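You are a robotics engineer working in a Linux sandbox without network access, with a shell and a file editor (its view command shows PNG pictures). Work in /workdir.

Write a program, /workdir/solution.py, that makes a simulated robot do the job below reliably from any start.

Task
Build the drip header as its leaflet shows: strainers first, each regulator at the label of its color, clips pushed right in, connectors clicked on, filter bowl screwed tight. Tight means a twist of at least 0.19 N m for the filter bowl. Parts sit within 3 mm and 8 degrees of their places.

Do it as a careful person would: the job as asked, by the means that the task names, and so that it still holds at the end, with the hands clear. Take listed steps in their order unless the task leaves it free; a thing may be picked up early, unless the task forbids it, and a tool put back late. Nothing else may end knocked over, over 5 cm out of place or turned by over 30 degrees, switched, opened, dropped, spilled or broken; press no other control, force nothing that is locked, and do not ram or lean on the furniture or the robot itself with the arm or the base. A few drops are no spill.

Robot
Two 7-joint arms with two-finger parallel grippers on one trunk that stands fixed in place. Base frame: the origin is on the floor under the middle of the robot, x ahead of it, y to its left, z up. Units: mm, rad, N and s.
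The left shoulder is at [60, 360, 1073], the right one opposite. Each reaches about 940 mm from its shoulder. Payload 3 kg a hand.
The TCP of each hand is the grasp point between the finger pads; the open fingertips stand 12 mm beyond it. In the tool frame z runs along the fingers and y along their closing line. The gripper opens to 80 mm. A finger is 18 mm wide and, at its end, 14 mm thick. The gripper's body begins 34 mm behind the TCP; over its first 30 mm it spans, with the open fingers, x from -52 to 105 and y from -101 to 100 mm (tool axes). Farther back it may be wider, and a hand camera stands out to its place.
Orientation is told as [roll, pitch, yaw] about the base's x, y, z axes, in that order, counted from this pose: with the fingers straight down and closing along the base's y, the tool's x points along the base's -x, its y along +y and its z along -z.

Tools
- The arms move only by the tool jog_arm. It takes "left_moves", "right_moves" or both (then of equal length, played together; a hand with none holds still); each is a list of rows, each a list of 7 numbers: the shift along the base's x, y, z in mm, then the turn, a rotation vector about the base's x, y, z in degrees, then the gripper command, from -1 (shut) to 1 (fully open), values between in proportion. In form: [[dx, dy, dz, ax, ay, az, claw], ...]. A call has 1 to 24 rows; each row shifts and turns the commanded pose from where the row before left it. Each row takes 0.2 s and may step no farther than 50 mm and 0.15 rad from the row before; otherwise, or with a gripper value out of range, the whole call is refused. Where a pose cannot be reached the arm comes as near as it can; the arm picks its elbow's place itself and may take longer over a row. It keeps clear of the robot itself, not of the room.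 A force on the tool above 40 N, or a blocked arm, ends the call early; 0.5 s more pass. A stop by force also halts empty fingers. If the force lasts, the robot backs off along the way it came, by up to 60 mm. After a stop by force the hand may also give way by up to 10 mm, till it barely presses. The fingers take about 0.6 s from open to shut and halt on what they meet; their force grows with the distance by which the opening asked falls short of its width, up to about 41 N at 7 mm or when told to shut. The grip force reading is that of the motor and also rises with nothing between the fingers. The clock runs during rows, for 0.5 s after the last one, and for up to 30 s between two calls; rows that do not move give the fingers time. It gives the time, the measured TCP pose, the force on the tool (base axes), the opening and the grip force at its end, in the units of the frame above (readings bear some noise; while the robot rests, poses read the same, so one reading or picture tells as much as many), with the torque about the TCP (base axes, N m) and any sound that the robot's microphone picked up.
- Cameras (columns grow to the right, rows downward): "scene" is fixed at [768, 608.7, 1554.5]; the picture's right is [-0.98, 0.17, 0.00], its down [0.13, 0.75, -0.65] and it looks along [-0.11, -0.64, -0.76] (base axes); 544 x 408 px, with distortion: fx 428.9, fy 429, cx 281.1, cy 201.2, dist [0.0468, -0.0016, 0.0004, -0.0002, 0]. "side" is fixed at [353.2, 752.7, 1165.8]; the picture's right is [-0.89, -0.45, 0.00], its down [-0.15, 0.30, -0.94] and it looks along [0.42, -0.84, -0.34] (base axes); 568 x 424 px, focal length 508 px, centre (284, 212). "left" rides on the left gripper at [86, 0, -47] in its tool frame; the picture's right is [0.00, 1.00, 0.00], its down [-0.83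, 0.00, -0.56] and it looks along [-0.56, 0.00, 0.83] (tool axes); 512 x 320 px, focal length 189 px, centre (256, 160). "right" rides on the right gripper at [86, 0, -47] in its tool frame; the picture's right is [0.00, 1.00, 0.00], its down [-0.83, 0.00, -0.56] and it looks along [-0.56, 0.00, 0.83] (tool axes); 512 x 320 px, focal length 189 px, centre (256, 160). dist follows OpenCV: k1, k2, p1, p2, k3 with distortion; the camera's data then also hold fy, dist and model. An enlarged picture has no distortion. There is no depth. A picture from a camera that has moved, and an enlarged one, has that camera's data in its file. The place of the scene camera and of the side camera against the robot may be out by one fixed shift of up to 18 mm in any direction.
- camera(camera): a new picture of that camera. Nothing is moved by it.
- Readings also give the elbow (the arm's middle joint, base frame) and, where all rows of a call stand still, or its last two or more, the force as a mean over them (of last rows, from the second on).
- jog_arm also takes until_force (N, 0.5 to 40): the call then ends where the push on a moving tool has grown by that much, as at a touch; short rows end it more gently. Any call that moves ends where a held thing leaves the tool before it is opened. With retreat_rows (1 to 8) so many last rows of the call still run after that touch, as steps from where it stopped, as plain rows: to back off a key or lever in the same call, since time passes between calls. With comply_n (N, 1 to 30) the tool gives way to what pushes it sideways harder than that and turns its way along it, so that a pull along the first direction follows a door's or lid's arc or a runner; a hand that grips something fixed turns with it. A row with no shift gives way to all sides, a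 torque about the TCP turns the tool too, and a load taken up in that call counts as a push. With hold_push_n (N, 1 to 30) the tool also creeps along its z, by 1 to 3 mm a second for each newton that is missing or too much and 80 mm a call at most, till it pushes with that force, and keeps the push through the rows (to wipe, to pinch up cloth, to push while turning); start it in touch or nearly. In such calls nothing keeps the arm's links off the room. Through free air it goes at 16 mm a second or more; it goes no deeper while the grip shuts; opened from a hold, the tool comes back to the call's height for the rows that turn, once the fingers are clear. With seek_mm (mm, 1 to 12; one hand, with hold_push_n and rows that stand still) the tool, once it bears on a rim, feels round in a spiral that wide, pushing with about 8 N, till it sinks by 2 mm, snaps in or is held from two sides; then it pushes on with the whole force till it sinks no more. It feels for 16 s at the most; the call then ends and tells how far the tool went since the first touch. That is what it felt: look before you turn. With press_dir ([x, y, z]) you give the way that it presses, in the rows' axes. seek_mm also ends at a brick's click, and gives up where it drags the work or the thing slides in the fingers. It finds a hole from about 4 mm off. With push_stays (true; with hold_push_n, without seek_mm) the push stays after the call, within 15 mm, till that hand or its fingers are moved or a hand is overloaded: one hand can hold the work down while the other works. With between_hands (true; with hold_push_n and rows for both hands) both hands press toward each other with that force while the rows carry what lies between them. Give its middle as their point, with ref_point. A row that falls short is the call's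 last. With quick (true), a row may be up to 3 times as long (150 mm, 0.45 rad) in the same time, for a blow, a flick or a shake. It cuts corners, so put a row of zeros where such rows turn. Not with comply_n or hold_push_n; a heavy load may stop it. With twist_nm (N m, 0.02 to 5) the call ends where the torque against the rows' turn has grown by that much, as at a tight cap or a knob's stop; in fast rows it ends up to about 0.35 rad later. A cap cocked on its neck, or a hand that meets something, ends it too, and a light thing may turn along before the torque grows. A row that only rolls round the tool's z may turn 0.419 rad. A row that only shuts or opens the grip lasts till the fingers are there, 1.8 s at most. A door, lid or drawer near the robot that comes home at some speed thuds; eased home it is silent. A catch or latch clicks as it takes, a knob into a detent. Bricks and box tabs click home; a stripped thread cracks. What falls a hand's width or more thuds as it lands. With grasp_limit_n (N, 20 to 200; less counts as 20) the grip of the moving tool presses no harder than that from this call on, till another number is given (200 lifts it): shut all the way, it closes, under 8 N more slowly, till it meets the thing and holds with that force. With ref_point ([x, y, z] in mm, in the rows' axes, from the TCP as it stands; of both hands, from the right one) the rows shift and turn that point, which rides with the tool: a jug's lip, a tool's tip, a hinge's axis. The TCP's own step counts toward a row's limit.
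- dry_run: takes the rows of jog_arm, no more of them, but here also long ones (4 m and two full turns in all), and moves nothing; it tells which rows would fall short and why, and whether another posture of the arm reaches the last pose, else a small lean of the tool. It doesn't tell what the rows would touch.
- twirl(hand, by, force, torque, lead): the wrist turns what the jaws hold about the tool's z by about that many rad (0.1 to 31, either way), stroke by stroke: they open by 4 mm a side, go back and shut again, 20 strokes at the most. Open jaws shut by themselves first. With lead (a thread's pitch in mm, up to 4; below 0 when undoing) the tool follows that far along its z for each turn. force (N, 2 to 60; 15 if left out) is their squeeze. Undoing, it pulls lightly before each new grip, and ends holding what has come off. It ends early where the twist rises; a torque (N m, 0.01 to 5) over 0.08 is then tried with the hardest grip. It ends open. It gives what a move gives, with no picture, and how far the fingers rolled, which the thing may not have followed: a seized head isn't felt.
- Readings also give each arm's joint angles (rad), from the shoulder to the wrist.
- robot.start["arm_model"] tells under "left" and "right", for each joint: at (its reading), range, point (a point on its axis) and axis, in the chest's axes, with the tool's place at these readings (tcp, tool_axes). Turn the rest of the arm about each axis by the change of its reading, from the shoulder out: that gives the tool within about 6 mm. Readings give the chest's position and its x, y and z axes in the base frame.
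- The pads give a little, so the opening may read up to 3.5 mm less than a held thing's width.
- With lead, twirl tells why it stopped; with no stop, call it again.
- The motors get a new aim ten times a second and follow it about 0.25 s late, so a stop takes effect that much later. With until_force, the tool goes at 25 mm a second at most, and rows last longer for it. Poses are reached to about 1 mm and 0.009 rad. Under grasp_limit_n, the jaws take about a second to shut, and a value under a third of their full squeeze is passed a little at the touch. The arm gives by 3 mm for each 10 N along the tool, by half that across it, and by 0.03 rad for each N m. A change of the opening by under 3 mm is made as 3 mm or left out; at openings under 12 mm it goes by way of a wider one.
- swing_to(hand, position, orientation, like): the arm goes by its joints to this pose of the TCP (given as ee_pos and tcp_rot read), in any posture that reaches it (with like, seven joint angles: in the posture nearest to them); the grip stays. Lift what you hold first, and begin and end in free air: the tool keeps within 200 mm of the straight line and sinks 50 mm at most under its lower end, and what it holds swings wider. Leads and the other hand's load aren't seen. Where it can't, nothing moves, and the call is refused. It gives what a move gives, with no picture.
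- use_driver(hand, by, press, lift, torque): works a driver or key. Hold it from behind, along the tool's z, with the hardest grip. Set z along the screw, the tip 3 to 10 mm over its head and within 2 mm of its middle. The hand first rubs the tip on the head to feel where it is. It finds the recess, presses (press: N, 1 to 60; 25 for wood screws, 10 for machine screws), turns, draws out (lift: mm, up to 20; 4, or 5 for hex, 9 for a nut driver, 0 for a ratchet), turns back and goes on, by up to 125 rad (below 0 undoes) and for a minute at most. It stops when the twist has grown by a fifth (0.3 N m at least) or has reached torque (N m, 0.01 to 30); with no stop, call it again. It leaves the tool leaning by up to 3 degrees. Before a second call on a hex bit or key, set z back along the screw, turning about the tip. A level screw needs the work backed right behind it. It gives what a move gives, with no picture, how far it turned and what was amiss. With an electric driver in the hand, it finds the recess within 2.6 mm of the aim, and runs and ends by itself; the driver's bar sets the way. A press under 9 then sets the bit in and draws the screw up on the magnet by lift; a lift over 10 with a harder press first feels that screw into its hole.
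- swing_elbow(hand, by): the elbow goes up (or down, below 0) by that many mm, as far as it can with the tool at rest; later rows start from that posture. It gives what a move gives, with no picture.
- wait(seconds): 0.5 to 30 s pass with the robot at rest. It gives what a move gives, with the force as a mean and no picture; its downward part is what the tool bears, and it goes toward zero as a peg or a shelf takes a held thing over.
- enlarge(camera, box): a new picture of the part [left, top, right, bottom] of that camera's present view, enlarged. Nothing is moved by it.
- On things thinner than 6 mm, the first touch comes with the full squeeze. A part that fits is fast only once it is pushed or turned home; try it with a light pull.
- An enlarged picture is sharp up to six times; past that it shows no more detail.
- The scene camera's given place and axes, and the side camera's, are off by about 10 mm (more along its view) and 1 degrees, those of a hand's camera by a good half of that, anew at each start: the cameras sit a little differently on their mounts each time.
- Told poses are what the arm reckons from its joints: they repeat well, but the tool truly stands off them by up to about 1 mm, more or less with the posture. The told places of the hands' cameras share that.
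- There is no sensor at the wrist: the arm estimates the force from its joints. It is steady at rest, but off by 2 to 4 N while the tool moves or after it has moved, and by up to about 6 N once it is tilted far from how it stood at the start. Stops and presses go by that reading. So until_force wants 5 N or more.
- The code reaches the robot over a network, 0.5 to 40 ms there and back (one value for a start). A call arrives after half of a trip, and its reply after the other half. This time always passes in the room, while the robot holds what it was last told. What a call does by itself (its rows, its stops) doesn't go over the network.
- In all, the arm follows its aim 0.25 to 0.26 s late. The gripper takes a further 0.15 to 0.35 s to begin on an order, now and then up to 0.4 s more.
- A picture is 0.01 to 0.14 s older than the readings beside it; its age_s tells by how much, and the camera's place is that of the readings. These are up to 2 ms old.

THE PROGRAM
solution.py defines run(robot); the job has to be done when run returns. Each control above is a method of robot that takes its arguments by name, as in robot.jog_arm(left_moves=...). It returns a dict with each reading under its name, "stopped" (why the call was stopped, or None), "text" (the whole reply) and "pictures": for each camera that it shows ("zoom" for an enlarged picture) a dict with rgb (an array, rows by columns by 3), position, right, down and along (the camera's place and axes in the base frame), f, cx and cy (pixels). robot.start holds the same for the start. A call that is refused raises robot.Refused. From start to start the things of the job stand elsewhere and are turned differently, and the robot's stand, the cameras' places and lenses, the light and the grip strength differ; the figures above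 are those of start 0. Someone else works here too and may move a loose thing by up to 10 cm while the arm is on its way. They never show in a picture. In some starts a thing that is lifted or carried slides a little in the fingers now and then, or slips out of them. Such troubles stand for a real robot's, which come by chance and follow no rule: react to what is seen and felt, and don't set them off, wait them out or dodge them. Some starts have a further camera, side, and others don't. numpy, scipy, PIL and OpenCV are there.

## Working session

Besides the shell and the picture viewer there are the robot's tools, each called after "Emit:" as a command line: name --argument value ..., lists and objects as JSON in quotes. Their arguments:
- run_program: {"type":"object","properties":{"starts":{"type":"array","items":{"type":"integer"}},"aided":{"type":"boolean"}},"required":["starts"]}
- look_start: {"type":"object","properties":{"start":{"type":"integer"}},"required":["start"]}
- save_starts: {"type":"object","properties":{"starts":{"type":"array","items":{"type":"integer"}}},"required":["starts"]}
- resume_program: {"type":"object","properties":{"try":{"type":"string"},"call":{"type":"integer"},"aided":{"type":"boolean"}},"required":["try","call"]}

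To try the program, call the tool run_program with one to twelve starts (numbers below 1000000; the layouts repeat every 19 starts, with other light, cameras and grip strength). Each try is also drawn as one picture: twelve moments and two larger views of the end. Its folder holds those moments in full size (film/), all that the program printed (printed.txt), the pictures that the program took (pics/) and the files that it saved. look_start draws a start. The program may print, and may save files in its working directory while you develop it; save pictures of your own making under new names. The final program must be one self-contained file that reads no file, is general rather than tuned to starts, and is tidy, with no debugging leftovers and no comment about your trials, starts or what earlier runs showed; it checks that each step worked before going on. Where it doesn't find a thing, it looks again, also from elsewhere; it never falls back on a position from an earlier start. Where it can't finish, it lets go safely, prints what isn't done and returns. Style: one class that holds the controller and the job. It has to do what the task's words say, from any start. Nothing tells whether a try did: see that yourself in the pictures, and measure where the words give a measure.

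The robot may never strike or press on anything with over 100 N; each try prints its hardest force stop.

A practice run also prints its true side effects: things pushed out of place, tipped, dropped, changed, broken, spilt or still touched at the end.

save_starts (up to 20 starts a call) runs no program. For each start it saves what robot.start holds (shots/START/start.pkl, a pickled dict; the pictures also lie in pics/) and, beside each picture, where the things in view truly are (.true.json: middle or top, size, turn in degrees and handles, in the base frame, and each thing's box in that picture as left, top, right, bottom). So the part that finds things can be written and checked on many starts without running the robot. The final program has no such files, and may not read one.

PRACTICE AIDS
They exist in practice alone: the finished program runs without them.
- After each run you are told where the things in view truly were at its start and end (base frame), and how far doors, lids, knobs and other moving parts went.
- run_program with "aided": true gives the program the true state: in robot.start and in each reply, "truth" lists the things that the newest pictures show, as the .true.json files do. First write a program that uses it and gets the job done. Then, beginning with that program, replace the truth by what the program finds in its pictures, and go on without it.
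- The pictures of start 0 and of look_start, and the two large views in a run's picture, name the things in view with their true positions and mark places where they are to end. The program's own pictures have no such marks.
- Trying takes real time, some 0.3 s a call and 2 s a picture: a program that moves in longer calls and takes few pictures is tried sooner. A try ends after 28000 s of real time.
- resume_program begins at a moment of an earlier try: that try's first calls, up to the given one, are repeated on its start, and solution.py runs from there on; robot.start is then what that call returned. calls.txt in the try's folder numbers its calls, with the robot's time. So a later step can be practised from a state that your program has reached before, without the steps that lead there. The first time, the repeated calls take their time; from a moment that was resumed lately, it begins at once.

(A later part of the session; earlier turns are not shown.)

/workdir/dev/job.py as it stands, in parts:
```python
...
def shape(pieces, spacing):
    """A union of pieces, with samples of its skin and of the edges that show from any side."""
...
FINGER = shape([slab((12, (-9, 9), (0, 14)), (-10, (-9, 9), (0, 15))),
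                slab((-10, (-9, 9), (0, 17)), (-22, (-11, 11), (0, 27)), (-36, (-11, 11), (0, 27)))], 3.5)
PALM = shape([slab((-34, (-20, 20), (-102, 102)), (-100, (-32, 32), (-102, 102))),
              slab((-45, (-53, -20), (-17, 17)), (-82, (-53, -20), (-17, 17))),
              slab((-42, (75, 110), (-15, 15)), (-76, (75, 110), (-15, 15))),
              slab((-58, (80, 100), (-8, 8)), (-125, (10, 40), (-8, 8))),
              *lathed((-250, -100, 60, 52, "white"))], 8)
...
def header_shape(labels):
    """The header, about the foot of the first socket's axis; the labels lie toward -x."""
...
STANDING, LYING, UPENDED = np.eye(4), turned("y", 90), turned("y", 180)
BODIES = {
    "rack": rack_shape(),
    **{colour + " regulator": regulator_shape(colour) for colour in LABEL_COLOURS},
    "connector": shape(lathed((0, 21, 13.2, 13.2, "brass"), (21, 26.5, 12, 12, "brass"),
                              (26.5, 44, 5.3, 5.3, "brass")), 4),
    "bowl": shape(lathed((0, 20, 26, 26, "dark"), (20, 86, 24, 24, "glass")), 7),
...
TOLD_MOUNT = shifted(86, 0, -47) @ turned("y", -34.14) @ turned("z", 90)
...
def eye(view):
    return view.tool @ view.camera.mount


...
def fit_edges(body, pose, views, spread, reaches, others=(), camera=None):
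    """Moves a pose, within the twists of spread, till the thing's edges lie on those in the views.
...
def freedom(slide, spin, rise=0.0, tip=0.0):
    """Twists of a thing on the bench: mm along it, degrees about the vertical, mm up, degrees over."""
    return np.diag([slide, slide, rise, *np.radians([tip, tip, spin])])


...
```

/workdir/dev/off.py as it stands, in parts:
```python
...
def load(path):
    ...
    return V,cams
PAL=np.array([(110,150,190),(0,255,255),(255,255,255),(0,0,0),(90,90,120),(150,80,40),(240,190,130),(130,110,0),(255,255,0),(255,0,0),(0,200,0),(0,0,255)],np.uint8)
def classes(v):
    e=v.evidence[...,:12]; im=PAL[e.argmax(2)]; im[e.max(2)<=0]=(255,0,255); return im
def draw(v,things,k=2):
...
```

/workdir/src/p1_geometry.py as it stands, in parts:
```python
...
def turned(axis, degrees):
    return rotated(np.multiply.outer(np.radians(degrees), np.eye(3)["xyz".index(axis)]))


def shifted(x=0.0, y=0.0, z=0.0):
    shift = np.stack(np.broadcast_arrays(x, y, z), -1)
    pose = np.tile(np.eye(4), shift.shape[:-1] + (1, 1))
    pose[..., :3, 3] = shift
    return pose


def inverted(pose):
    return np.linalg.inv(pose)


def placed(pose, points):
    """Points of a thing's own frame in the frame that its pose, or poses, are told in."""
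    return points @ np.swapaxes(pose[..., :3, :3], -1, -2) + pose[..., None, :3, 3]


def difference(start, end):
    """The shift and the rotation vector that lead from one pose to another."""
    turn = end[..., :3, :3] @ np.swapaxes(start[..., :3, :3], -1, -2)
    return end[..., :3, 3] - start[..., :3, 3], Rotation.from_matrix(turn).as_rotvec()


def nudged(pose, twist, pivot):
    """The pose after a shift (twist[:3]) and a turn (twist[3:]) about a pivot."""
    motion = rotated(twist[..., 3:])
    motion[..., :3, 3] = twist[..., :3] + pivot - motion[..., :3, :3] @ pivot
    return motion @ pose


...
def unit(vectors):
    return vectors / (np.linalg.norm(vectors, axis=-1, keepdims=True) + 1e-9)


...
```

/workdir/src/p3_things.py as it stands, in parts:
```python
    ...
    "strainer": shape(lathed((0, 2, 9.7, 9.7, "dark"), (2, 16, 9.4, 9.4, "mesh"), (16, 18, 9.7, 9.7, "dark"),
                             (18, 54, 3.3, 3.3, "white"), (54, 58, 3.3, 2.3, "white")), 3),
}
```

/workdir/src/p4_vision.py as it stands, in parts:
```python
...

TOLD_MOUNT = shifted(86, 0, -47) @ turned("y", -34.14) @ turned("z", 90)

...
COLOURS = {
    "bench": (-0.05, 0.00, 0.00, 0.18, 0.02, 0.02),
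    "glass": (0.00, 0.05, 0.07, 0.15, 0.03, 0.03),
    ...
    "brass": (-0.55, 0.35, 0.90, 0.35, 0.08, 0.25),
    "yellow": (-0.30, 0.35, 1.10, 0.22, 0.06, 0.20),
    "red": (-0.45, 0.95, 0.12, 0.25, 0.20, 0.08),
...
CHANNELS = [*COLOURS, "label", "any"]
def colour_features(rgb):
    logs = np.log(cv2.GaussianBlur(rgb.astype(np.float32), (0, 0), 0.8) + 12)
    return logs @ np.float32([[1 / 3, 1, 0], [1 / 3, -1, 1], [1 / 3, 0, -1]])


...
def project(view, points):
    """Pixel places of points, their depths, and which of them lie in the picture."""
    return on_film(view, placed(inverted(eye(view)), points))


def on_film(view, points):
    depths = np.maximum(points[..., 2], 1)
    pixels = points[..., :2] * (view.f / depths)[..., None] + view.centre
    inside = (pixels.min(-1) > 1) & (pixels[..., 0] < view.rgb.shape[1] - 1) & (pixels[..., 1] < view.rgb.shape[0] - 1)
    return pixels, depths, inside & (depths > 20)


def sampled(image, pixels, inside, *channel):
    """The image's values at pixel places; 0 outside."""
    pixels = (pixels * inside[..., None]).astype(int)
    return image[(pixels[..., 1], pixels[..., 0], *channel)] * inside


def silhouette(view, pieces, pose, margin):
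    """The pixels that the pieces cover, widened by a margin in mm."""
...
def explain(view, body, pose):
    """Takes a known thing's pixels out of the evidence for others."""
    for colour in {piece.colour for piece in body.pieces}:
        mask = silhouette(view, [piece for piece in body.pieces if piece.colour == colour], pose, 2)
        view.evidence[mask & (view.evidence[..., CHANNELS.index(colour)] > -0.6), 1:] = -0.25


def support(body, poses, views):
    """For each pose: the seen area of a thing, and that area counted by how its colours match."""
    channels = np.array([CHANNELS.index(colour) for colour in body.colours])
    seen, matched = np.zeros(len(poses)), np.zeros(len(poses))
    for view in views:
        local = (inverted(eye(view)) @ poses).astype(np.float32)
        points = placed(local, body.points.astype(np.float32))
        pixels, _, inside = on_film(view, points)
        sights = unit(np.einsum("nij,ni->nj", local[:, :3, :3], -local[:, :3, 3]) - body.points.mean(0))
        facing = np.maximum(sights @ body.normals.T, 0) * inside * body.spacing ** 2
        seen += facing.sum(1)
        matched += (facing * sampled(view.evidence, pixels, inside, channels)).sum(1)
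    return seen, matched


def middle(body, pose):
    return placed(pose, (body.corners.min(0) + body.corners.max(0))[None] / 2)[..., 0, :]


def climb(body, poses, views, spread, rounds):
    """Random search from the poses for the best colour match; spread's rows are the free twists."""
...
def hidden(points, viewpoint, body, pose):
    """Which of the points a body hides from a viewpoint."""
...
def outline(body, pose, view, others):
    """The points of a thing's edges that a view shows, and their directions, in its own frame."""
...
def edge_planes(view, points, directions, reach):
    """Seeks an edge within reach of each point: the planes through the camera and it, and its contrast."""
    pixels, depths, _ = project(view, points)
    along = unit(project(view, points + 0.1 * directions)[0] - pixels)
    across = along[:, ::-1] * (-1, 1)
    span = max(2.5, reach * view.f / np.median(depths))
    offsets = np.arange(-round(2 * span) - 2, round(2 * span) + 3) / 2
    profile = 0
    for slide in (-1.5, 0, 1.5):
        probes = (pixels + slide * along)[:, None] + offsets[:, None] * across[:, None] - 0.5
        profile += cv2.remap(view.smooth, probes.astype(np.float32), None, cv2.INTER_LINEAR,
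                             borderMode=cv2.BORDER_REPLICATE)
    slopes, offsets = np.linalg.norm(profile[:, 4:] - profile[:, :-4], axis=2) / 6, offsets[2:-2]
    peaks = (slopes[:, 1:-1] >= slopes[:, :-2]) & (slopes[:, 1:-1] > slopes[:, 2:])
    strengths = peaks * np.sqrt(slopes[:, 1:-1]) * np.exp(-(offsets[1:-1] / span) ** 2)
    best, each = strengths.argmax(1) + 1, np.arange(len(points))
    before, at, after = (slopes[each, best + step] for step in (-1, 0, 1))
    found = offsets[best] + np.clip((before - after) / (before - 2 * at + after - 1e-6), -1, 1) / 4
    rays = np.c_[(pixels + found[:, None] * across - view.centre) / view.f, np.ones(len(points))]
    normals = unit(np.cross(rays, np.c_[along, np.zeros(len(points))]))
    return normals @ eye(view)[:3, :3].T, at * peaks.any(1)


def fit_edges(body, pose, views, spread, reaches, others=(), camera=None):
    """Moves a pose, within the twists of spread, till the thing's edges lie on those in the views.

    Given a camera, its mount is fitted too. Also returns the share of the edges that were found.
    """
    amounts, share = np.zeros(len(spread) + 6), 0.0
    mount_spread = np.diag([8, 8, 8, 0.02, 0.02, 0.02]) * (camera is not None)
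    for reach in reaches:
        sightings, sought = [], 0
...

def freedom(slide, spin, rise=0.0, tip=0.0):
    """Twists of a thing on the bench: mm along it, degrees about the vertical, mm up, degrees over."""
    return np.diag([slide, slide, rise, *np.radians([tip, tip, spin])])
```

```bash
cd /workdir; mkdir -p data; for i in $(seq 0 18); do cp $(ls -d runs/01[67]_start$i)/views.pkl data/v$i.pkl; cp $(ls -d runs/01[67]_start$i)/hdr.pkl data/h$i.pkl; done
cat > /tmp/t2.py <<'E'
from off import *
H=header_shape(['green','red','yellow','blue']); out={}
for i in range(19):
    V,cams=load(f'/workdir/data/v{i}.pkl'); P=pickle.load(open(f'/workdir/data/h{i}.pkl','rb')); r=[]
    for h in cams:
        vs=[v for v in V if v.hand==h]
        Q,s=fit_edges(H,P,vs,freedom(10,2,10,.1),[8,8,6,6,4,4,3,2,1.5,1,1],camera=cams[h]); d=difference(TOLD_MOUNT,cams[h].mount)
        r.append(f'{Q[:3,3]} {np.degrees(difference(np.eye(4),Q)[1])} {s:.2f} {d[0].round(1)}'); out[i,h]=(Q,cams[h].mount)
    print(i,*r)
pickle.dump(out,open('/workdir/data/cal.pkl','wb'))
E
/workdir/dev/py /tmp/t2.py
```

```text
0 [775.11  -5.08 739.83] [-0.06  0.13 -0.06] 0.76 [ 3.3  1.  -7.1] [774.64  -4.9  740.16] [0.   0.07 0.09] 0.70 [ 7.1  0.2 -2.2]
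1 [827.82  42.47 740.52] [ 0.2   0.34 -0.  ] 0.48 [-1.2  0.8  4.1] [830.76  43.1  736.18] [-0.11  0.27 -0.11] 0.40 [2.4 1.4 5.8]
2 [769.14 142.17 742.5 ] [-0.15 -0.05  0.  ] 0.48 [-0.7 -1.7 -1.5] [776.31 144.07 733.45] [ 0.17 -0.49 -0.13] 0.43 [-0.3 -1.8  2.5]
3 [775.09 -54.6  739.8 ] [-0.05  0.14 -0.05] 0.73 [-2.9 -2.3  0.6] [774.04 -54.67 740.09] [-0.11  0.17 -0.02] 0.62 [  8.   -5.5 -10.7]
4 [775.12 -55.45 739.57] [-0.11  0.11 -0.05] 0.68 [-1.6 -2.1  4. ] [774.39 -55.13 739.6 ] [-0.11  0.15 -0.01] 0.63 [ 3.7 -0.7 -9.1]
5 [783.16  41.35 740.28] [-0.24  0.05 -0.13] 0.45 [0.3 2.7 6.5] [777.81  43.9  746.4 ] [-0.01 -0.19  0.44] 0.38 [ 8.4 -3.2 -9.5]
6 [774.64  -5.19 739.62] [-0.09  0.13  0.04] 0.74 [1.5 0.  5.2] [774.92  -5.32 739.46] [-0.09  0.06 -0.03] 0.63 [-4.2 -4.9  1.3]
7 [775.07  -6.   740.61] [-0.07 -0.01  0.03] 0.65 [ 2.6 -2.4 -1.8] [775.8   -4.88 738.45] [-0.07 -0.11 -0.08] 0.53 [ 6.1  2.2 -5.8]
8 [824.8   94.72 740.53] [-0.12  0.04 -0.05] 0.74 [ 1.3 -0.9 -7.1] [825.48  94.46 739.39] [-0.    0.03 -0.02] 0.69 [ 5.3  0.3 -9. ]
9 [776.32  44.78 739.19] [-0.06  0.01 -0.01] 0.66 [-0.4 -3.3 -2.7] [775.15  44.78 737.78] [-0.1   0.05  0.01] 0.61 [0.5 0.7 4.9]
10 [774.92  44.97 739.37] [-0.07  0.09 -0.06] 0.71 [-0.4 -2.4 -2.1] [774.13  45.05 739.94] [-0.02  0.09 -0.05] 0.67 [10.1  1.3 -4. ]
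11 [825.4   45.38 739.98] [-0.09  0.01 -0.03] 0.74 [-0.8  2.3  7.1] [824.25  44.55 738.32] [0.06 0.03 0.03] 0.53 [ 4.3 -4.   2.6]
12 [825.29 195.22 740.02] [-0.13 -0.03  0.04] 0.68 [-0.8  1.9 -2.4] [823.29 196.32 738.87] [-0.01  0.14  0.24] 0.67 [ 5.5 -1.8 -8.7]
13 [775.78  -5.01 738.89] [-0.12  0.04 -0.  ] 0.73 [ 1.9 -0.7  2. ] [774.43  -6.01 739.79] [-0.17  0.21 -0.09] 0.69 [-3.1 -0.2  1.8]
14 [876.43  44.37 738.9 ] [-0.05  0.01 -0.01] 0.63 [0.4 3.3 0.6] [875.44  45.08 739.7 ] [-0.07  0.05 -0.11] 0.67 [-2.9  1.6  2.5]
15 [825.22 146.19 739.4 ] [-0.12  0.12  0.  ] 0.76 [-1.6 -0.2  1.9] [824.55 146.47 739.93] [ 0.09 -0.02  0.15] 0.63 [  6.9   2.5 -12.3]
16 [774.82  45.38 740.54] [0.01 0.13 0.  ] 0.71 [-0.1 -0.3 -1.5] [775.33  44.9  740.13] [-0.04  0.01 -0.06] 0.70 [-1.  -0.3  7.9]
17 [771.18 150.07 743.64] [-0.15 -0.05 -0.11] 0.50 [ 4.7  0.9 -8.4] [773.44 148.23 737.2 ] [-0.03  0.64  0.46] 0.46 [0.8 3.2 4. ]
18 [775.72 -54.61 739.62] [-0.15  0.01  0.08] 0.71 [ 9.   4.2 -6.6] [773.6  -53.91 739.66] [-0.15  0.13  0.05] 0.68 [ 1.2  3.3 -3.2]
```

```bash
cd /workdir/src; python3 - <<'E'
s=open('p4_vision.py').read()
a=s.index('def fit_edges('); b=s.index('def freedom(')
s=s[:a]+'''def sight(body, pose, view, others, reach):
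    """Points of a thing's edges, each with the plane (camera axes) and the weight of the edge seen near it."""
    points, directions = outline(body, pose, view, others)
    if len(points) == 0:
        return view, points, points, np.zeros(0)
    normals, contrast = edge_planes(view, placed(pose, points), directions @ pose[:3, :3].T, reach)
    return view, points, normals, np.minimum(contrast / 12, 1) * (contrast > 2.5)


def fit_edges(body, pose, views, spread, reaches, others=(), camera=None, guesses=None):
    """Moves a pose, within the twists of spread, till the thing's edges lie on those in the views.

    Given a camera, its mount is fitted too; guesses are first poses, one for each view.
    Returns the pose and the share of its edges that were found.
    """
    amounts = np.zeros(len(spread) + 6)
    mount_spread = np.diag([8, 8, 8, 0.02, 0.02, 0.02]) * (camera is not None)
    for reach in reaches:
        sightings = [sight(body, guess, view, others, reach)
                     for view, guess in zip(views, guesses or [pose] * len(views))]
        trust = np.hstack([sighting[3] for sighting in sightings])
        for scale in reach * np.array([8, 4, 2, 1, 0.5, 0.5] if guesses else [0.6, 0.33, 0.33]):
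            pivot, slopes, misses = middle(body, pose), [], []
            for view, points, normals, _ in sightings:
                world, outward = placed(pose, points), normals @ eye(view)[:3, :3].T
                local = placed(inverted(eye(view)), world)
                slopes.append(np.c_[np.c_[outward, np.cross(world - pivot, outward)] @ spread.T,
                                    -np.c_[normals, np.cross(local, normals)] @ mount_spread])
                misses.append((normals * local).sum(1))
            slopes, misses = np.vstack(slopes), np.hstack(misses)
            weights = trust / (1 + (misses / scale) ** 2) / (0.5 * reach) ** 2
            change = -np.linalg.solve(slopes.T @ (weights[:, None] * slopes) + np.eye(len(amounts)),
                                      slopes.T @ (weights * misses) + amounts)
            amounts += change
            pose = nudged(pose, change[:-6] @ spread, pivot)
            if camera:
                camera.mount = camera.mount @ nudged(np.eye(4), change[-6:] @ mount_spread, np.zeros(3))
        guesses = None
    return pose, ((np.abs(misses) < 0.7) & (trust > 0)).sum() / max(len(misses), 20)


'''+s[b:]
s=s.replace('''    normals = unit(np.cross(rays, np.c_[along, np.zeros(len(points))]))
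    return normals @ eye(view)[:3, :3].T, at * peaks.any(1)''','''    return unit(np.cross(rays, np.c_[along, np.zeros(len(points))])), at * peaks.any(1)''')
open('p4_vision.py','w').write(s)
E
cat > /tmp/t2.py <<'E'
from off import *
H=header_shape(['green','red','yellow','blue']); out={}
for i in range(19):
    V,cams=load(f'/workdir/data/v{i}.pkl'); P=pickle.load(open(f'/workdir/data/h{i}.pkl','rb')); r=[]
    for h in cams:
        vs=[v for v in V if v.hand==h and support(H,P[None],[v])[0][0]>12000]
        G=[climb(H,P[None],[v],freedom(8,0),7) for v in vs]
        Q,s=fit_edges(H,P,vs,freedom(10,2,10),[3,3,2.5,2,2,1.5,1.5,1,1],camera=cams[h],guesses=G); d=difference(TOLD_MOUNT,cams[h].mount)
        r.append(f'{len(vs)} {Q[:3,3]} {np.degrees(difference(np.eye(4),Q)[1][2]):.2f} {s:.2f} {d[0].round(1)}'); out[i,h]=(Q,cams[h].mount)
    print(i,*r)
pickle.dump(out,open('/workdir/data/cal.pkl','wb'))
E
time /workdir/dev/py /tmp/t2.py
```

```text
Traceback (most recent call last):
  File "/tmp/t2.py", line 7, in <module>
    G=[climb(H,P[None],[v],freedom(8,0),7) for v in vs]
       ~~~~~^^^^^^^^^^^^^^^^^^^^^^^^^^^^^^
  File "/workdir/dev/job.py", line 402, in climb
    poses = np.r_[best, nudged(np.repeat(best, 14, 0), twists, middle(body, best[0]))]
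                        ~~~~~~^^^^^^^^^^^^^^^^^^^^^^^^^^^^^^^^^^^^^^^^^^^^^^^^^^^^^^^
  File "/workdir/dev/job.py", line 56, in nudged
    return motion @ pose
           ~~~~~~~^~~~~~
ValueError: operands could not be broadcast together with remapped shapes [original->remapped]: (70,4,4)->(70,newaxis,newaxis) (14,4,4)->(14,newaxis,newaxis)  and requested shape (4,4)

real	0m4.595s
user	0m3.892s
sys	0m0.654s
```

```bash
cd /workdir/src; sed -i 's/np.repeat(best, 14, 0)/np.resize(best, (70, 4, 4))/' p4_vision.py; time /workdir/dev/py /tmp/t2.py
```

```text
0 9 [775.23  -5.04 739.82] -0.05 0.76 [ 3.3  0.8 -7. ] 9 [774.64  -4.88 740.17] 0.11 0.72 [ 7.1  0.1 -2.2]
1 8 [825.72  44.6  739.9 ] -0.04 0.74 [-6.  -2.8  3.6] 8 [824.86  45.15 740.  ] -0.09 0.61 [-2.4  0.  -0.6]
2 11 [775.1  144.98 740.02] -0.00 0.69 [ 3.5 -4.3  4.1] 9 [774.41 145.33 740.09] 0.10 0.65 [ 6.4 -4.7 -3.3]
3 7 [775.21 -54.59 739.78] -0.10 0.75 [-2.8 -2.3  0.7] 11 [774.17 -54.58 740.34] -0.00 0.62 [  7.8  -5.4 -10.7]
4 7 [775.2  -55.39 739.58] -0.03 0.69 [-1.7 -2.2  4.1] 11 [774.5  -55.04 739.83] 0.01 0.62 [ 3.9 -0.8 -9.1]
5 8 [773.94  43.78 740.63] -0.11 0.67 [-7.1  0.8  0.9] 9 [775.04  45.14 739.87] -0.07 0.70 [12.7  2.6 -7.5]
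6 9 [774.76  -5.13 739.6 ] 0.05 0.73 [ 1.4 -0.1  5.3] 9 [774.95  -5.25 739.65] -0.02 0.64 [-4.2 -4.9  1.3]
7 9 [775.01  -5.97 740.76] 0.07 0.66 [ 2.5 -2.7 -2. ] 10 [775.54  -4.72 740.36] -0.06 0.67 [ 7.7  2.8 -6.5]
8 8 [824.81  94.79 740.62] -0.02 0.74 [ 1.2 -1.  -7.2] 8 [825.51  94.47 739.44] -0.02 0.70 [ 5.3  0.3 -9. ]
9 8 [776.31  44.8  739.24] -0.02 0.66 [-0.6 -3.4 -2.9] 9 [775.11  44.86 738.07] 0.05 0.62 [0.7 0.5 4.9]
10 8 [775.01  44.99 739.34] -0.09 0.72 [-0.4 -2.5 -2. ] 9 [774.22  45.07 739.99] -0.06 0.67 [10.1  1.2 -4. ]
11 8 [825.38  45.42 740.04] 0.01 0.75 [-0.9  2.1  7.1] 8 [824.66  45.59 738.97] 0.01 0.71 [ 5.4 -6.6  1.4]
12 11 [825.27 195.28 740.06] 0.07 0.67 [-0.9  1.9 -2.4] 5 [823.14 196.38 738.88] 0.34 0.69 [ 5.6 -2.  -8.7]
13 9 [775.77  -4.93 738.97] 0.02 0.73 [ 1.7 -0.9  1.9] 9 [774.4   -5.84 740.21] 0.00 0.69 [-2.7 -0.1  1.7]
14 7 [876.37  44.45 739.18] 0.15 0.64 [-0.1  2.8  0. ] 7 [875.51  45.09 739.84] -0.11 0.68 [-3.   1.6  2.5]
15 10 [825.33 146.24 739.43] 0.03 0.76 [-1.8 -0.2  1.9] 7 [824.57 146.39 739.78] 0.12 0.64 [  6.7   2.6 -12.4]
16 8 [774.95  45.36 740.56] -0.01 0.72 [-0.1 -0.3 -1.5] 9 [775.33  44.94 740.21] -0.05 0.71 [-0.9 -0.3  7.9]
17 11 [775.23 144.84 739.85] 0.01 0.72 [ 5.9  6.  -3.1] 7 [775.83 144.85 739.  ] -0.16 0.74 [-2.5  2.7  0.1]
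18 7 [775.69 -54.48 739.67] 0.17 0.72 [ 8.7  3.9 -6.7] 11 [773.7  -53.79 739.93] 0.08 0.67 [ 1.4  3.3 -3.2]
real	2m40.786s
user	2m38.463s
sys	0m2.205s
```

```bash
cd /workdir/src; python3 - <<'E'
s=open('p4_vision.py').read()
a=s.index('def support('); b=s.index('def middle(')
s=s[:a]+'''def support(body, poses, views):
    """For each pose: the seen area of a thing, and that area counted by how its colours match."""
    channels = np.array([CHANNELS.index(colour) for colour in body.colours])
    skin, normals = np.float32(body.points), np.float32(body.normals)
    seen, matched = np.zeros(len(poses)), np.zeros(len(poses))
    for view in views:
        local = np.float32(inverted(eye(view)) @ poses)
        near = np.flatnonzero(on_film(view, placed(local, skin[::len(skin) // 8]))[2].any(1))
        for some in np.array_split(near, len(near) // 500 + 1):
            pixels, _, inside = on_film(view, placed(local[some], skin))
            sights = unit(np.einsum("nij,ni->nj", local[some, :3, :3], -local[some, :3, 3]) - skin.mean(0))
            facing = np.maximum(sights @ normals.T, 0) * inside * body.spacing ** 2
            seen[some] += facing.sum(1)
            matched[some] += (facing * sampled(view.evidence, pixels, inside, channels)).sum(1)
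    return seen, matched


'''+s[b:]
s=s.replace('''    pixels = points[..., :2] * (view.f / depths)[..., None] + view.centre
    inside = (pixels.min(-1) > 1) & (pixels[..., 0] < view.rgb.shape[1] - 1) & (pixels[..., 1] < view.rgb.shape[0] - 1)
    return pixels, depths, inside & (depths > 20)''','''    pixels = points[..., :2] * (view.f / depths)[..., None] + np.float32(view.centre)
    columns, rows = pixels[..., 0], pixels[..., 1]
    return pixels, depths, (depths > 20) & (columns > 1) & (rows > 1) & (columns < FILM[0] - 1) & (rows < FILM[1] - 1)''')
s=s.replace('TOLD_MOUNT =','FILM = np.array([512, 320])\nTOLD_MOUNT =')
s+='''

def set_aside(view, fixtures, bench):
    """Clears the evidence of fixed things, the hand, and wide areas that are not the bench top."""
    foreign = view.evidence[..., 0] < 0
    for body, pose in fixtures:
        explain(view, body, pose)
        foreign &= ~silhouette(view, body.pieces, pose, 3)
    radius = round(36 * view.f / (eye(view)[2, 3] - bench))
    disc = cv2.getStructuringElement(cv2.MORPH_ELLIPSE, (2 * radius + 1,) * 2)
    padded = np.pad(np.uint8(foreign), 2 * radius, constant_values=1)
    wide = cv2.dilate(cv2.morphologyEx(padded, cv2.MORPH_OPEN, disc), np.ones((5, 5)))
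    view.foreign = wide[2 * radius:-2 * radius, 2 * radius:-2 * radius] > 0
    view.evidence[view.foreign, 1:] = -0.25
    for body, pose in view.own_hand:
        mask = silhouette(view, body.pieces, pose, 2)
        view.evidence[mask], view.foreign[mask] = 0, False


def resting(body, orientation):
    """The pose, so turned, of a thing that lies on z = 0 with its middle over the origin."""
    return shifted(*-middle(body, orientation)[:2], -placed(orientation, body.corners)[:, 2].min()) @ orientation


def proposals(body, rests, views, bench):
    """Poses of a thing, in each way it can rest, wherever the views show one of its colours."""
    step, poses = 1.6 * body.spacing, []
    channels = [CHANNELS.index(colour) for colour in set(body.colours)]
    tinted = [view.evidence[..., channels].max(2) for view in views]
    x, y = (axis.ravel() for axis in np.meshgrid(np.arange(470, 1050, step), np.arange(-680, 680, step)))
    for rest in rests:
        pose = shifted(z=bench) @ resting(body, rest)
        points = np.c_[x, y, np.full(len(x), middle(body, pose)[2])]
        votes = sum(sampled(image, *project(view, points)[::2]) for view, image in zip(views, tinted))
        upright = abs(rest[2, 2]) > 0.99 and all(piece.barrel for piece in body.pieces)
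        for yaw in [0] if upright else range(0, 360, 20):
            poses.append(shifted(x[votes > 0.5], y[votes > 0.5]) @ turned("z", yaw) @ pose)
    return np.concatenate(poses)


def settle(body, poses, views, others):
    """The best pose of a loose thing near the given ones, be it flat on the bench or propped up."""
    flat = [climb(body, pose[None], views, freedom(4, 10), 6) for pose in poses]
    pose = flat[np.argmax(support(body, np.array(flat), views)[1])]
    propped = climb(body, np.array(flat), views, freedom(5, 8, 7, 14), 9)
    seen, matched = support(body, np.array([pose, propped]), views)
    if matched[1] > matched[0] + 0.08 * seen[0]:
        pose = propped
    return fit_edges(body, pose, views, freedom(2, 4, 2, 4), (3, 2, 1.5, 1, 1), others)[0]


def find(body, rests, count, views, bench, others):
    """Up to count poses of things of one shape, best first; their pixels are taken out of the views."""
    poses, found = proposals(body, rests, views, bench), []
    places, ways = middle(body, poses), poses[:, 2].round(2)
    seen, matched = support(body, poses, views)
    ranks = matched / (seen + 0.2 * len(body.points) * body.spacing ** 2)
    reach = 0.25 * np.ptp(body.corners, axis=0).max()
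    for _ in range(count + 4):
        if len(found) == count or len(poses) == 0 or ranks.max() < -0.1:
            break
        near = np.flatnonzero(np.linalg.norm(places - places[ranks.argmax()], axis=1) < 2 * reach)
        near = near[np.argsort(-matched[near])]
        firsts = near[np.sort(np.unique(ways[near], axis=0, return_index=True)[1])[:2]]
        pose = settle(body, poses[firsts], views, others)
        area, match = support(body, pose[None], views)
        ranks[np.linalg.norm(places - places[ranks.argmax()], axis=1) < reach] = -1
        if match[0] > 0.25 * area[0]:
            found.append(Record(pose=pose, match=match[0] / area[0]))
            for view in views:
                explain(view, body, pose)
            near = np.flatnonzero((np.linalg.norm(places - middle(body, pose), axis=1) < 5 * reach) & (ranks > -1))
            matched[near] = support(body, poses[near], views)[1]
            ranks[near] = matched[near] / (seen[near] + 0.2 * len(body.points) * body.spacing ** 2)
    return found
'''
open('p4_vision.py','w').write(s)
E
cat >> /workdir/dev/off.py <<'E'
def truth(i):
    T={}
    for c in('scene','side','left','right'):
        import glob
        for f in glob.glob(f'/workdir/shots/{i}/**/*{c}*.true.json',recursive=True):
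            d=json.load(open(f)); d=d['things'] if isinstance(d,dict) else d
            for t in d: T[t['name'],tuple(t['centre'])]=t
    return list(T.values())
def calibrated(i):
    V,cams=load(f'/workdir/data/v{i}.pkl'); cal=pickle.load(open('/workdir/data/cal.pkl','rb'))
    for h in cams: cams[h].mount=cal[i,h][1]
    P=cal[i,'left'][0].copy(); P[:3,3]=(P[:3,3]+cal[i,'right'][0][:3,3])/2
    return V,P
E
cat > /tmp/t4.py <<'E'
from off import *
from multiprocessing import Pool
H=header_shape(['green','red','yellow','blue'])
def one(i):
    t0=time.time(); V,P=calibrated(i); V=V[:12]; T=truth(i); z=P[2,3]; out=[]; msg=[]
    for v in V: explain(v,H,P)
    rk=find(BODIES['rack'],[STANDING],1,V,z,[(H,P)]); fx=[(H,P)]+[(BODIES['rack'],r.pose) for r in rk]
    for v in V: set_aside(v,fx,z)
    msg.append(f'rack {rk[0].pose[:3,3]-P[:3,3]} {rk[0].match:.2f}' if rk else 'NO RACK')
    for k,b in BODIES.items():
        if k=='rack': continue
        n=4 if k in('clip','connector','strainer') else 1
        F=find(b,[STANDING] if k=='clip' else [STANDING,LYING],n+EXTRA,V,z,fx); s=k[:5]+':'
        for m,f in enumerate(F):
            c=middle(b,f.pose); tt=[t for t in T if all(w in t['name'] for w in k.split())]; d=min([np.linalg.norm(c-t['centre']) for t in tt]+[999])
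            s+=f' {f.match:.2f}' +('X' if m>=n else f'({d:.1f})' if d<20 else '(-)')
            if m<n: out.append((k,f.pose))
        if len(F)<n: s+=' MISSING'
        msg.append(s)
    pickle.dump((out,fx[1][1] if rk else None),open(f'/workdir/data/d{i}.pkl','wb'))
    return f'{i} {time.time()-t0:.0f}s '+' '.join(msg)
EXTRA=0
with Pool(2) as p:
    for r in p.imap(one,[int(a) for a in sys.argv[1:]] or range(19)): print(r)
E
time /workdir/dev/py /tmp/t4.py 0 6 7 15
```

```text
0 18s rack [  -8.   -345.31  -21.09] 0.31 green: 0.68(1.5) red r: 0.45(0.8) yello: MISSING blue : 0.41(1.0) conne: 0.65(-) 0.60(0.9) 0.55(0.8) 0.58(2.0) bowl: 0.52(-) scree: 0.63(0.3) clip: 0.89(0.2) 0.78(0.6) 0.73(0.5) 0.66(0.4) strai: 0.41(0.9) 0.51(1.1) 0.56(0.9) 0.45(0.9)
6 14s rack [ -18.39 -343.68   -1.41] 0.69 green: 0.71(0.9) red r: 0.83(0.8) yello: 0.44(1.0) blue : 0.85(0.5) conne: 0.46(1.3) 0.38(-) 0.49(1.3) 0.37(0.8) bowl: 0.51(-) scree: 0.71(0.5) clip: 0.83(0.6) 0.75(0.7) 0.73(0.4) 0.79(0.4) strai: 0.53(1.0) 0.48(1.1) 0.41(1.1) 0.41(0.7)
7 18s rack [ -18.02 -343.3    -2.56] 0.54 green: 0.75(0.8) red r: MISSING yello: 0.59(1.6) blue : 0.87(1.1) conne: 0.54(1.2) 0.46(1.0) 0.39(1.2) 0.39(-) bowl: MISSING scree: 0.55(1.7) clip: 0.83(2.3) 0.91(2.0) 0.81(2.0) 0.74(1.9) strai: 0.48(1.2) 0.48(0.9) 0.43(1.1) 0.41(1.2)
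15 14s rack [ -19.65 -343.74    0.19] 0.68 green: 0.75(1.6) red r: 0.73(1.0) yello: 0.38(1.9) blue : 0.85(0.7) conne: 0.47(1.2) 0.59(1.3) 0.46(1.6) 0.31(-) bowl: 0.42(-) scree: 0.56(1.4) clip: 0.74(1.6) 0.64(1.2) 0.61(1.4) 0.84(1.4) strai: 0.48(1.9) 0.51(1.2) 0.35(1.6) 0.33(1.2)
real	0m33.468s
user	1m3.526s
sys	0m1.401s
```

```bash
cd /workdir/src; python3 - <<'E'
s=open('p4_vision.py').read()
s=s.replace('''def settle(body, poses, views, others):
    """The best pose of a loose thing near the given ones, be it flat on the bench or propped up."""
    flat = [climb(body, pose[None], views, freedom(4, 10), 6) for pose in poses]
    pose = flat[np.argmax(support(body, np.array(flat), views)[1])]
''','''def settle(body, poses, views, others, loose):
    """The best pose of a thing near the given ones: flat on the bench or, if it is loose, propped up."""
    flat = [climb(body, pose[None], views, freedom(body.spacing, 10), 7) for pose in poses]
    pose = flat[np.argmax(support(body, np.array(flat), views)[1])]
    if not loose:
        return fit_edges(body, pose, views, freedom(4, 4), (4, 3, 2, 1.5), others)[0]
''').replace("def find(body, rests, count, views, bench, others):","def find(body, rests, count, views, bench, others, loose=True):").replace("settle(body, poses[firsts], views, others)","settle(body, poses[firsts], views, others, loose)")
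open('p4_vision.py','w').write(s)
E
sed -i 's/\[STANDING\],1,V,z,\[(H,P)\])/[STANDING],1,V,z,[(H,P)],False)/' /tmp/t4.py
/workdir/dev/py /tmp/t4.py > /tmp/o.txt; grep -c MISS /tmp/o.txt
cat > /tmp/t5.py <<'E'
from off import *
H=header_shape(['green','red','yellow','blue']); S={}
for i in range(19):
    V,P=calibrated(i); D,R=pickle.load(open(f'/workdir/data/d{i}.pkl','rb')); th=[('header',H,P)]+[(k,BODIES[k],p) for k,p in D]+([('rack',BODIES['rack'],R)] if R is not None else [])
    for n,v in enumerate(V):
        f=colour_features(v.rgb); f[...,1:]-=v.camera.tint; b=np.abs(f[...,1:]).max(2)<.03; f[...,0]-=np.percentile(f[b,0],60); e=eye(v)[:3,3]
        cover=np.zeros((320,512),bool); ring_=cover.copy()
        for k,B,p in th:
            cover|=silhouette(v,B.pieces,p,3); ring_|=silhouette(v,B.pieces,p,12)
            W=placed(p,B.points); N=B.normals@p[:3,:3].T; px,_,ins=project(v,W); ok=ins&((unit(e-W)*N).sum(1)>.45)
            if not ok.any(): continue
            idx=np.flatnonzero(ok)
            for _,B2,p2 in th+[(0,*o) for o in v.own_hand]:
                if len(idx) and (B2 is B or B2 is H or B2 is FINGER or B2 is PALM or np.linalg.norm(p2[:3,3]-p[:3,3])<130 or B is H): idx=idx[~hidden(W[idx],e,B2,p2)]
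            q=px[idx].astype(int)
            for c in set(B.colours[idx]): S.setdefault((k.split()[-1],c),[]).append(np.c_[f[q[:,1],q[:,0]],np.full(len(q),i*2+(v.hand=='left'))][B.colours[idx]==c])
        if n in(3,4,5,9,10,11):
            m=ring_&~cover; m[:130]=0; m[270:]=0; S.setdefault(('near','bench'),[]).append(np.c_[f[m][::10],np.full(len(f[m][::10]),i*2+(v.hand=='left'))])
S={k:np.vstack(v) for k,v in S.items()}; pickle.dump(S,open('/workdir/data/stats.pkl','wb'))
for k,v in sorted(S.items(),key=lambda a:a[0][1]):
    med=np.array([np.median(v[v[:,3]==c,:3],0) for c in np.unique(v[:,3]) if (v[:,3]==c).sum()>30])
    print(k,len(v),'med',np.median(v[:,:3],0),'p10',np.percentile(v[:,:3],10,0),'p90',np.percentile(v[:,:3],90,0),'camrange',med.min(0),med.max(0))
E
time /workdir/dev/py /tmp/t5.py
```

```text
16
('rack', np.str_('any')) 2417 med [-0.69  0.35  0.36] p10 [-1.03  0.29  0.15] p90 [-0.23  1.08  0.51] camrange [-0.88  0.32  0.31] [-0.58  0.38  0.45]
('near', 'bench') 104960 med [-0.11 -0.   -0.  ] p10 [-0.37 -0.02 -0.01] p90 [0.   0.02 0.01] camrange [-0.16 -0.01 -0.  ] [-0.08  0.01  0.  ]
('header', np.str_('blue')) 5098 med [-0.26  0.02 -0.23] p10 [-0.46 -0.17 -0.41] p90 [ 0.15  0.16 -0.03] camrange [-0.34 -0.07 -0.3 ] [-0.16  0.07 -0.18]
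('regulator', np.str_('blue')) 2426 med [-0.62 -0.22 -0.42] p10 [-0.93 -0.34 -0.48] p90 [-0.27 -0.08 -0.27] camrange [-0.74 -0.28 -0.44] [-0.41 -0.16 -0.36]
('header', np.str_('board')) 105087 med [-0.42  0.43  0.33] p10 [-0.98  0.21  0.12] p90 [-0.18  0.5   0.46] camrange [-0.48  0.41  0.31] [-0.38  0.46  0.35]
('header', np.str_('brass')) 1448 med [-0.44  0.35  0.9 ] p10 [-1.09  0.22  0.4 ] p90 [-0.01  0.41  1.05] camrange [-0.61  0.33  0.84] [-0.31  0.37  0.97]
('connector', np.str_('brass')) 21281 med [-0.57  0.34  0.89] p10 [-1.    0.2   0.44] p90 [-0.07  0.39  1.07] camrange [-0.83  0.27  0.81] [-0.46  0.37  0.95]
('screen', np.str_('dark')) 4545 med [-1.29  0.1   0.04] p10 [-1.75  0.01 -0.  ] p90 [-0.63  0.14  0.08] camrange [-1.35  0.07  0.04] [-1.21  0.13  0.05]
('strainer', np.str_('dark')) 9912 med [-0.28  0.12  0.06] p10 [-0.84  0.02  0.01] p90 [-0.01  0.14  0.09] camrange [-0.48  0.06  0.02] [-0.23  0.13  0.07]
('bowl', np.str_('dark')) 1584 med [-0.86  0.13  0.06] p10 [-1.33  0.05  0.02] p90 [-0.52  0.15  0.08] camrange [-1.22  0.08  0.05] [-0.71  0.15  0.07]
('header', np.str_('dark')) 60515 med [-1.03  0.14  0.08] p10 [-1.41  0.12  0.05] p90 [-0.4   0.21  0.14] camrange [-1.15  0.13  0.07] [-0.96  0.16  0.09]
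('regulator', np.str_('dark')) 3032 med [-1.06  0.14  0.07] p10 [-1.35  0.07  0.03] p90 [-0.55  0.27  0.25] camrange [-1.27  0.06  0.06] [-0.81  0.18  0.11]
('bowl', np.str_('glass')) 4564 med [-0.14  0.04  0.06] p10 [-0.33 -0.    0.04] p90 [0.09 0.08 0.08] camrange [-0.21  0.    0.05] [-0.02  0.05  0.07]
('header', np.str_('green')) 5558 med [-0.36 -0.14  0.44] p10 [-0.55 -0.44  0.19] p90 [0.17 0.06 0.56] camrange [-0.46 -0.23  0.37] [-0.24 -0.04  0.5 ]
('regulator', np.str_('green')) 3671 med [-0.87 -0.48  0.53] p10 [-1.24 -0.63  0.25] p90 [-0.44 -0.16  0.65] camrange [-1.17 -0.57  0.43] [-0.69 -0.35  0.6 ]
('screen', np.str_('mesh')) 2424 med [-0.56  0.04  0.01] p10 [-0.65  0.02 -0.  ] p90 [-0.48  0.07  0.03] camrange [-0.6   0.02  0.  ] [-0.46  0.07  0.03]
('strainer', np.str_('mesh')) 4969 med [-0.67  0.04  0.01] p10 [-0.88  0.01 -0.01] p90 [-0.51  0.06  0.02] camrange [-0.72  0.03  0.  ] [-0.56  0.05  0.02]
('header', np.str_('red')) 5992 med [-0.41  0.87  0.13] p10 [-0.57  0.47  0.11] p90 [0.02 1.08 0.24] camrange [-0.48  0.77  0.12] [-0.34  0.98  0.15]
('regulator', np.str_('red')) 2483 med [-0.82  1.09  0.13] p10 [-1.13  0.73  0.07] p90 [-0.4   1.25  0.2 ] camrange [-0.93  0.98  0.1 ] [-0.51  1.18  0.15]
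('clip', np.str_('white')) 58537 med [0.28 0.13 0.1 ] p10 [-0.2   0.09  0.07] p90 [0.42 0.15 0.12] camrange [0.22 0.1  0.08] [0.35 0.16 0.12]
('strainer', np.str_('white')) 5342 med [0.09 0.13 0.1 ] p10 [-0.1   0.1   0.07] p90 [0.26 0.14 0.11] camrange [-0.    0.1   0.07] [0.2  0.14 0.1 ]
('rack', np.str_('wood')) 19676 med [-0.11  0.33  0.37] p10 [-0.77  0.3   0.27] p90 [0.07 0.39 0.44] camrange [-0.6   0.32  0.35] [-0.01  0.37  0.43]
('header', np.str_('yellow')) 5704 med [-0.2   0.32  0.97] p10 [-0.45  0.3   0.76] p90 [-0.08  0.35  1.15] camrange [-0.25  0.3   0.89] [-0.16  0.33  1.03]
('regulator', np.str_('yellow')) 6132 med [-0.51  0.34  1.07] p10 [-0.94  0.28  0.58] p90 [-0.05  0.39  1.4 ] camrange [-0.71  0.3   0.92] [-0.2   0.38  1.26]
real	1m21.685s
user	1m20.136s
sys	0m1.439s
```

```bash
cd /workdir/src; python3 - <<'E'
s=open('p4_vision.py').read()
a=s.index('    "bench": ('); b=s.index('}\nCHANNELS')
s=s[:a]+'''    "bench": (-0.10, 0.00, 0.00, 0.17, 0.016, 0.016),
    "glass": (-0.12, 0.04, 0.06, 0.17, 0.03, 0.02),
    "white": (0.20, 0.13, 0.10, 0.20, 0.03, 0.025),
    "dark": (-1.00, 0.13, 0.07, 0.38, 0.045, 0.035),
    "mesh": (-0.62, 0.04, 0.01, 0.15, 0.028, 0.02),
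    "board": (-0.45, 0.44, 0.35, 0.28, 0.06, 0.09),
    "wood": (-0.20, 0.34, 0.37, 0.30, 0.04, 0.06),
    "yellow": (-0.52, 0.33, 0.95, 0.38, 0.06, 0.26),
    "red": (-0.65, 1.00, 0.13, 0.30, 0.20, 0.06),
    "green": (-0.70, -0.38, 0.50, 0.35, 0.22, 0.13),
    "blue": (-0.50, -0.15, -0.36, 0.28, 0.14, 0.11),
'''+s[b:]
open('p4_vision.py','w').write(s)
s=open('p3_things.py').read()
s=s.replace('"brass"','"yellow"').replace('''(18, 54, 3.3, 3.3, "white")''','''(18, 18.04, 7.8, 7.8, "white"), (18, 54, 3.3, 3.3, "white")''')
open('p3_things.py','w').write(s)
E
sed -i 's/(130,110,0),//; s/\[...,:12\]/[...,:11]/' /workdir/dev/off.py
/workdir/dev/py /tmp/t4.py | sed 's/ \+/ /g'
```

```text
0 14s rack [ -18.87 -342.1 0. ] 0.38 green: 0.66(1.5) red r: MISSING yello: 0.31(-) blue : MISSING conne: 0.74(0.9) 0.73(1.0) 0.77(0.9) 0.30(-) bowl: 0.63(-) scree: 0.67(0.3) clip: 0.92(0.2) 0.84(0.6) 0.78(0.5) 0.74(0.4) strai: 0.43(0.7) 0.49(1.0) 0.51(0.9) 0.43(0.9)
1 18s rack [ -20.93 -342.47 0. ] 0.50 green: 0.55(1.5) red r: MISSING yello: 0.64(0.6) blue : MISSING conne: 0.72(-) 0.68(1.1) 0.64(0.9) 0.59(0.4) bowl: 0.57(-) scree: 0.72(0.3) clip: 0.71(1.3) 0.84(0.9) 0.68(0.9) 0.78(1.4) strai: 0.50(0.7) 0.50(1.2) 0.46(0.8) 0.48(1.2)
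2 14s rack [ -19.2 -345.95 0. ] 0.68 green: 0.69(1.2) red r: 0.69(0.7) yello: 0.37(-) blue : 0.78(1.3) conne: 0.70(-) 0.69(0.9) 0.66(1.8) MISSING bowl: 0.62(-) scree: 0.53(1.1) clip: 0.87(0.5) 0.90(1.2) 0.80(0.6) 0.76(0.6) strai: 0.43(1.0) 0.42(0.7) 0.33(1.0) 0.40(1.0)
3 17s rack [ -19.98 -343.69 0. ] 0.50 green: 0.73(1.6) red r: MISSING yello: 0.63(1.9) blue : MISSING conne: 0.62(2.8) 0.73(-) 0.68(2.2) 0.64(1.0) bowl: 0.56(-) scree: 0.56(1.0) clip: 0.91(0.8) 0.70(1.1) 0.81(1.3) 0.83(0.7) strai: 0.49(0.8) 0.36(0.8) 0.39(1.4) 0.50(0.8)
4 20s rack [ -19.66 -344.54 0. ] 0.72 green: 0.78(0.6) red r: 0.70(0.8) yello: 0.57(0.7) blue : 0.79(1.5) conne: 0.86(13.5) 0.64(0.7) 0.62(-) 0.72(1.5) bowl: 0.53(-) scree: 0.65(0.4) clip: 0.82(0.8) 0.71(0.5) 0.93(1.3) 0.72(0.5) strai: 0.44(1.3) 0.50(1.6) 0.44(1.2) 0.46(1.6)
5 17s rack [ -18.8 -346.72 0. ] 0.40 green: 0.72(0.9) red r: MISSING yello: 0.35(-) blue : MISSING conne: 0.75(0.5) 0.57(1.3) 0.76(1.7) 0.29(-) bowl: 0.27(-) scree: 0.64(2.2) clip: 0.82(0.5) 0.83(0.4) 0.70(1.6) 0.70(1.7) strai: 0.46(1.6) 0.45(1.5) 0.48(0.5) 0.46(1.5)
6 18s rack [ -19.31 -344.48 0. ] 0.81 green: 0.71(1.0) red r: 0.82(0.9) yello: 0.66(1.1) blue : 0.85(0.5) conne: 0.60(0.7) 0.75(1.3) 0.60(-) 0.58(1.5) bowl: 0.60(-) scree: 0.74(0.5) clip: 0.87(0.6) 0.81(0.8) 0.78(0.4) 0.83(0.4) strai: 0.53(0.9) 0.51(1.2) 0.45(1.0) 0.43(0.7)
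7 18s rack [ -19.33 -343.24 0. ] 0.68 green: 0.75(0.8) red r: MISSING yello: 0.75(1.5) blue : 0.86(1.1) conne: 0.74(1.0) 0.63(1.1) 0.54(1.1) 0.57(-) bowl: 0.28(-) scree: 0.57(1.7) clip: 0.88(2.3) 0.85(2.0) 0.94(1.9) 0.80(1.9) strai: 0.46(1.1) 0.47(1.3) 0.49(1.1) 0.45(1.2)
8 22s rack [ -22.4 -342.88 0. ] 0.39 green: 0.74(1.3) red r: MISSING yello: 0.27(-) blue : MISSING conne: 0.76(-) 0.60(0.9) 0.61(1.5) 0.31(-) bowl: 0.45(-) scree: 0.57(1.3) clip: 0.81(1.0) 0.94(0.7) 0.68(0.5) 0.80(0.6) strai: 0.31(0.4) 0.43(0.5) 0.39(0.5) 0.45(0.3)
9 17s rack [ -19.82 -346.72 0. ] 0.49 green: 0.74(0.6) red r: MISSING yello: 0.62(0.8) blue : MISSING conne: 0.78(13.1) 0.79(-) 0.66(1.2) 0.55(1.9) bowl: 0.64(-) scree: 0.72(3.0) clip: 0.83(1.9) 0.88(2.1) 0.88(2.4) 0.67(1.4) strai: 0.46(2.5) 0.53(1.8) 0.43(1.8) 0.43(2.1)
10 17s rack [ -20.26 -344.87 0. ] 0.61 green: 0.71(2.2) red r: 0.66(1.9) yello: 0.67(1.6) blue : MISSING conne: 0.65(1.8) 0.74(-) 0.63(0.8) 0.25(2.4) bowl: 0.44(-) scree: 0.61(1.0) clip: 0.81(0.7) 0.84(1.1) 0.72(1.1) 0.67(-) strai: 0.39(1.0) 0.44(0.9) 0.38(0.3) 0.43(0.7)
11 19s rack [ -20.16 -344.68 0. ] 0.67 green: 0.63(0.8) red r: MISSING yello: 0.65(0.6) blue : 0.78(1.2) conne: 0.72(0.3) 0.74(2.3) 0.61(-) 0.59(0.7) bowl: 0.29(-) scree: 0.71(0.3) clip: 0.83(0.9) 0.81(0.5) 0.72(0.3) 0.83(1.0) strai: 0.46(1.2) 0.46(1.4) 0.39(1.2) 0.39(-)
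12 22s rack [ -19.92 -346.35 0. ] 0.66 green: 0.64(1.1) red r: MISSING yello: 0.75(1.5) blue : 0.76(1.3) conne: 0.68(1.0) 0.66(-) 0.73(0.6) 0.59(0.8) bowl: MISSING scree: 0.63(0.7) clip: 0.81(0.4) 0.74(0.2) 0.80(0.8) 0.70(0.4) strai: 0.45(0.9) 0.39(1.2) 0.42(1.4) 0.33(1.4)
13 18s rack [ -20.4 -344.44 0. ] 0.68 green: 0.75(2.6) red r: MISSING yello: 0.63(2.3) blue : 0.78(2.4) conne: 0.84(12.9) 0.73(-) 0.72(2.4) 0.67(1.5) bowl: 0.37(-) scree: 0.58(1.4) clip: 0.79(1.8) 0.85(1.0) 0.74(1.0) 0.64(2.2) strai: 0.46(1.1) 0.43(1.4) 0.34(1.6) 0.43(1.5)
14 21s rack [ -22.43 -343.72 0. ] 0.54 green: MISSING red r: MISSING yello: 0.81(2.0) blue : 0.78(1.3) conne: 0.80(-) 0.73(1.1) 0.72(1.4) 0.68(0.8) bowl: 0.40(-) scree: 0.58(0.7) clip: 0.86(0.9) 0.86(1.2) 0.82(1.2) 0.66(0.3) strai: 0.45(1.6) 0.47(1.3) 0.47(1.9) 0.37(1.8)
15 20s rack [ -19.94 -345.27 0. ] 0.82 green: 0.75(1.6) red r: 0.75(1.0) yello: 0.66(1.9) blue : 0.85(0.7) conne: 0.66(1.4) 0.78(1.3) 0.65(1.6) 0.44(-) bowl: 0.46(-) scree: 0.57(1.4) clip: 0.71(1.2) 0.78(1.6) 0.66(1.4) 0.89(1.4) strai: 0.52(1.1) 0.48(1.8) 0.39(1.1) 0.35(1.7)
16 16s rack [ -19.31 -346.3 0. ] 0.69 green: 0.72(1.0) red r: 0.84(0.5) yello: 0.41(-) blue : 0.78(0.8) conne: 0.81(0.7) 0.68(2.1) 0.63(-) 0.32(-) bowl: 0.31(-) scree: 0.60(1.7) clip: 0.68(1.3) 0.83(0.7) 0.84(0.6) 0.61(-) strai: 0.39(0.8) 0.42(1.1) 0.44(1.0) 0.49(1.3)
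17 17s rack [ -19.26 -344.78 0. ] 0.71 green: 0.75(1.1) red r: MISSING yello: 0.74(0.5) blue : 0.63(0.9) conne: 0.76(-) 0.66(0.9) 0.63(1.5) 0.56(0.6) bowl: 0.49(-) scree: 0.57(0.6) clip: 0.77(1.0) 0.80(0.4) 0.76(1.2) 0.79(0.5) strai: 0.36(0.6) 0.36(1.8) 0.45(1.0) 0.45(1.9)
18 14s rack [ -19.75 -342.56 0. ] 0.56 green: 0.68(3.7) red r: MISSING yello: 0.59(2.3) blue : MISSING conne: 0.68(2.9) 0.70(2.8) 0.71(-) 0.48(1.6) bowl: 0.43(-) scree: 0.59(1.1) clip: 0.67(1.6) 0.75(2.0) 0.79(0.5) 0.64(1.6) strai: 0.43(1.0) 0.46(1.7) 0.33(0.8) 0.29(1.4)
```

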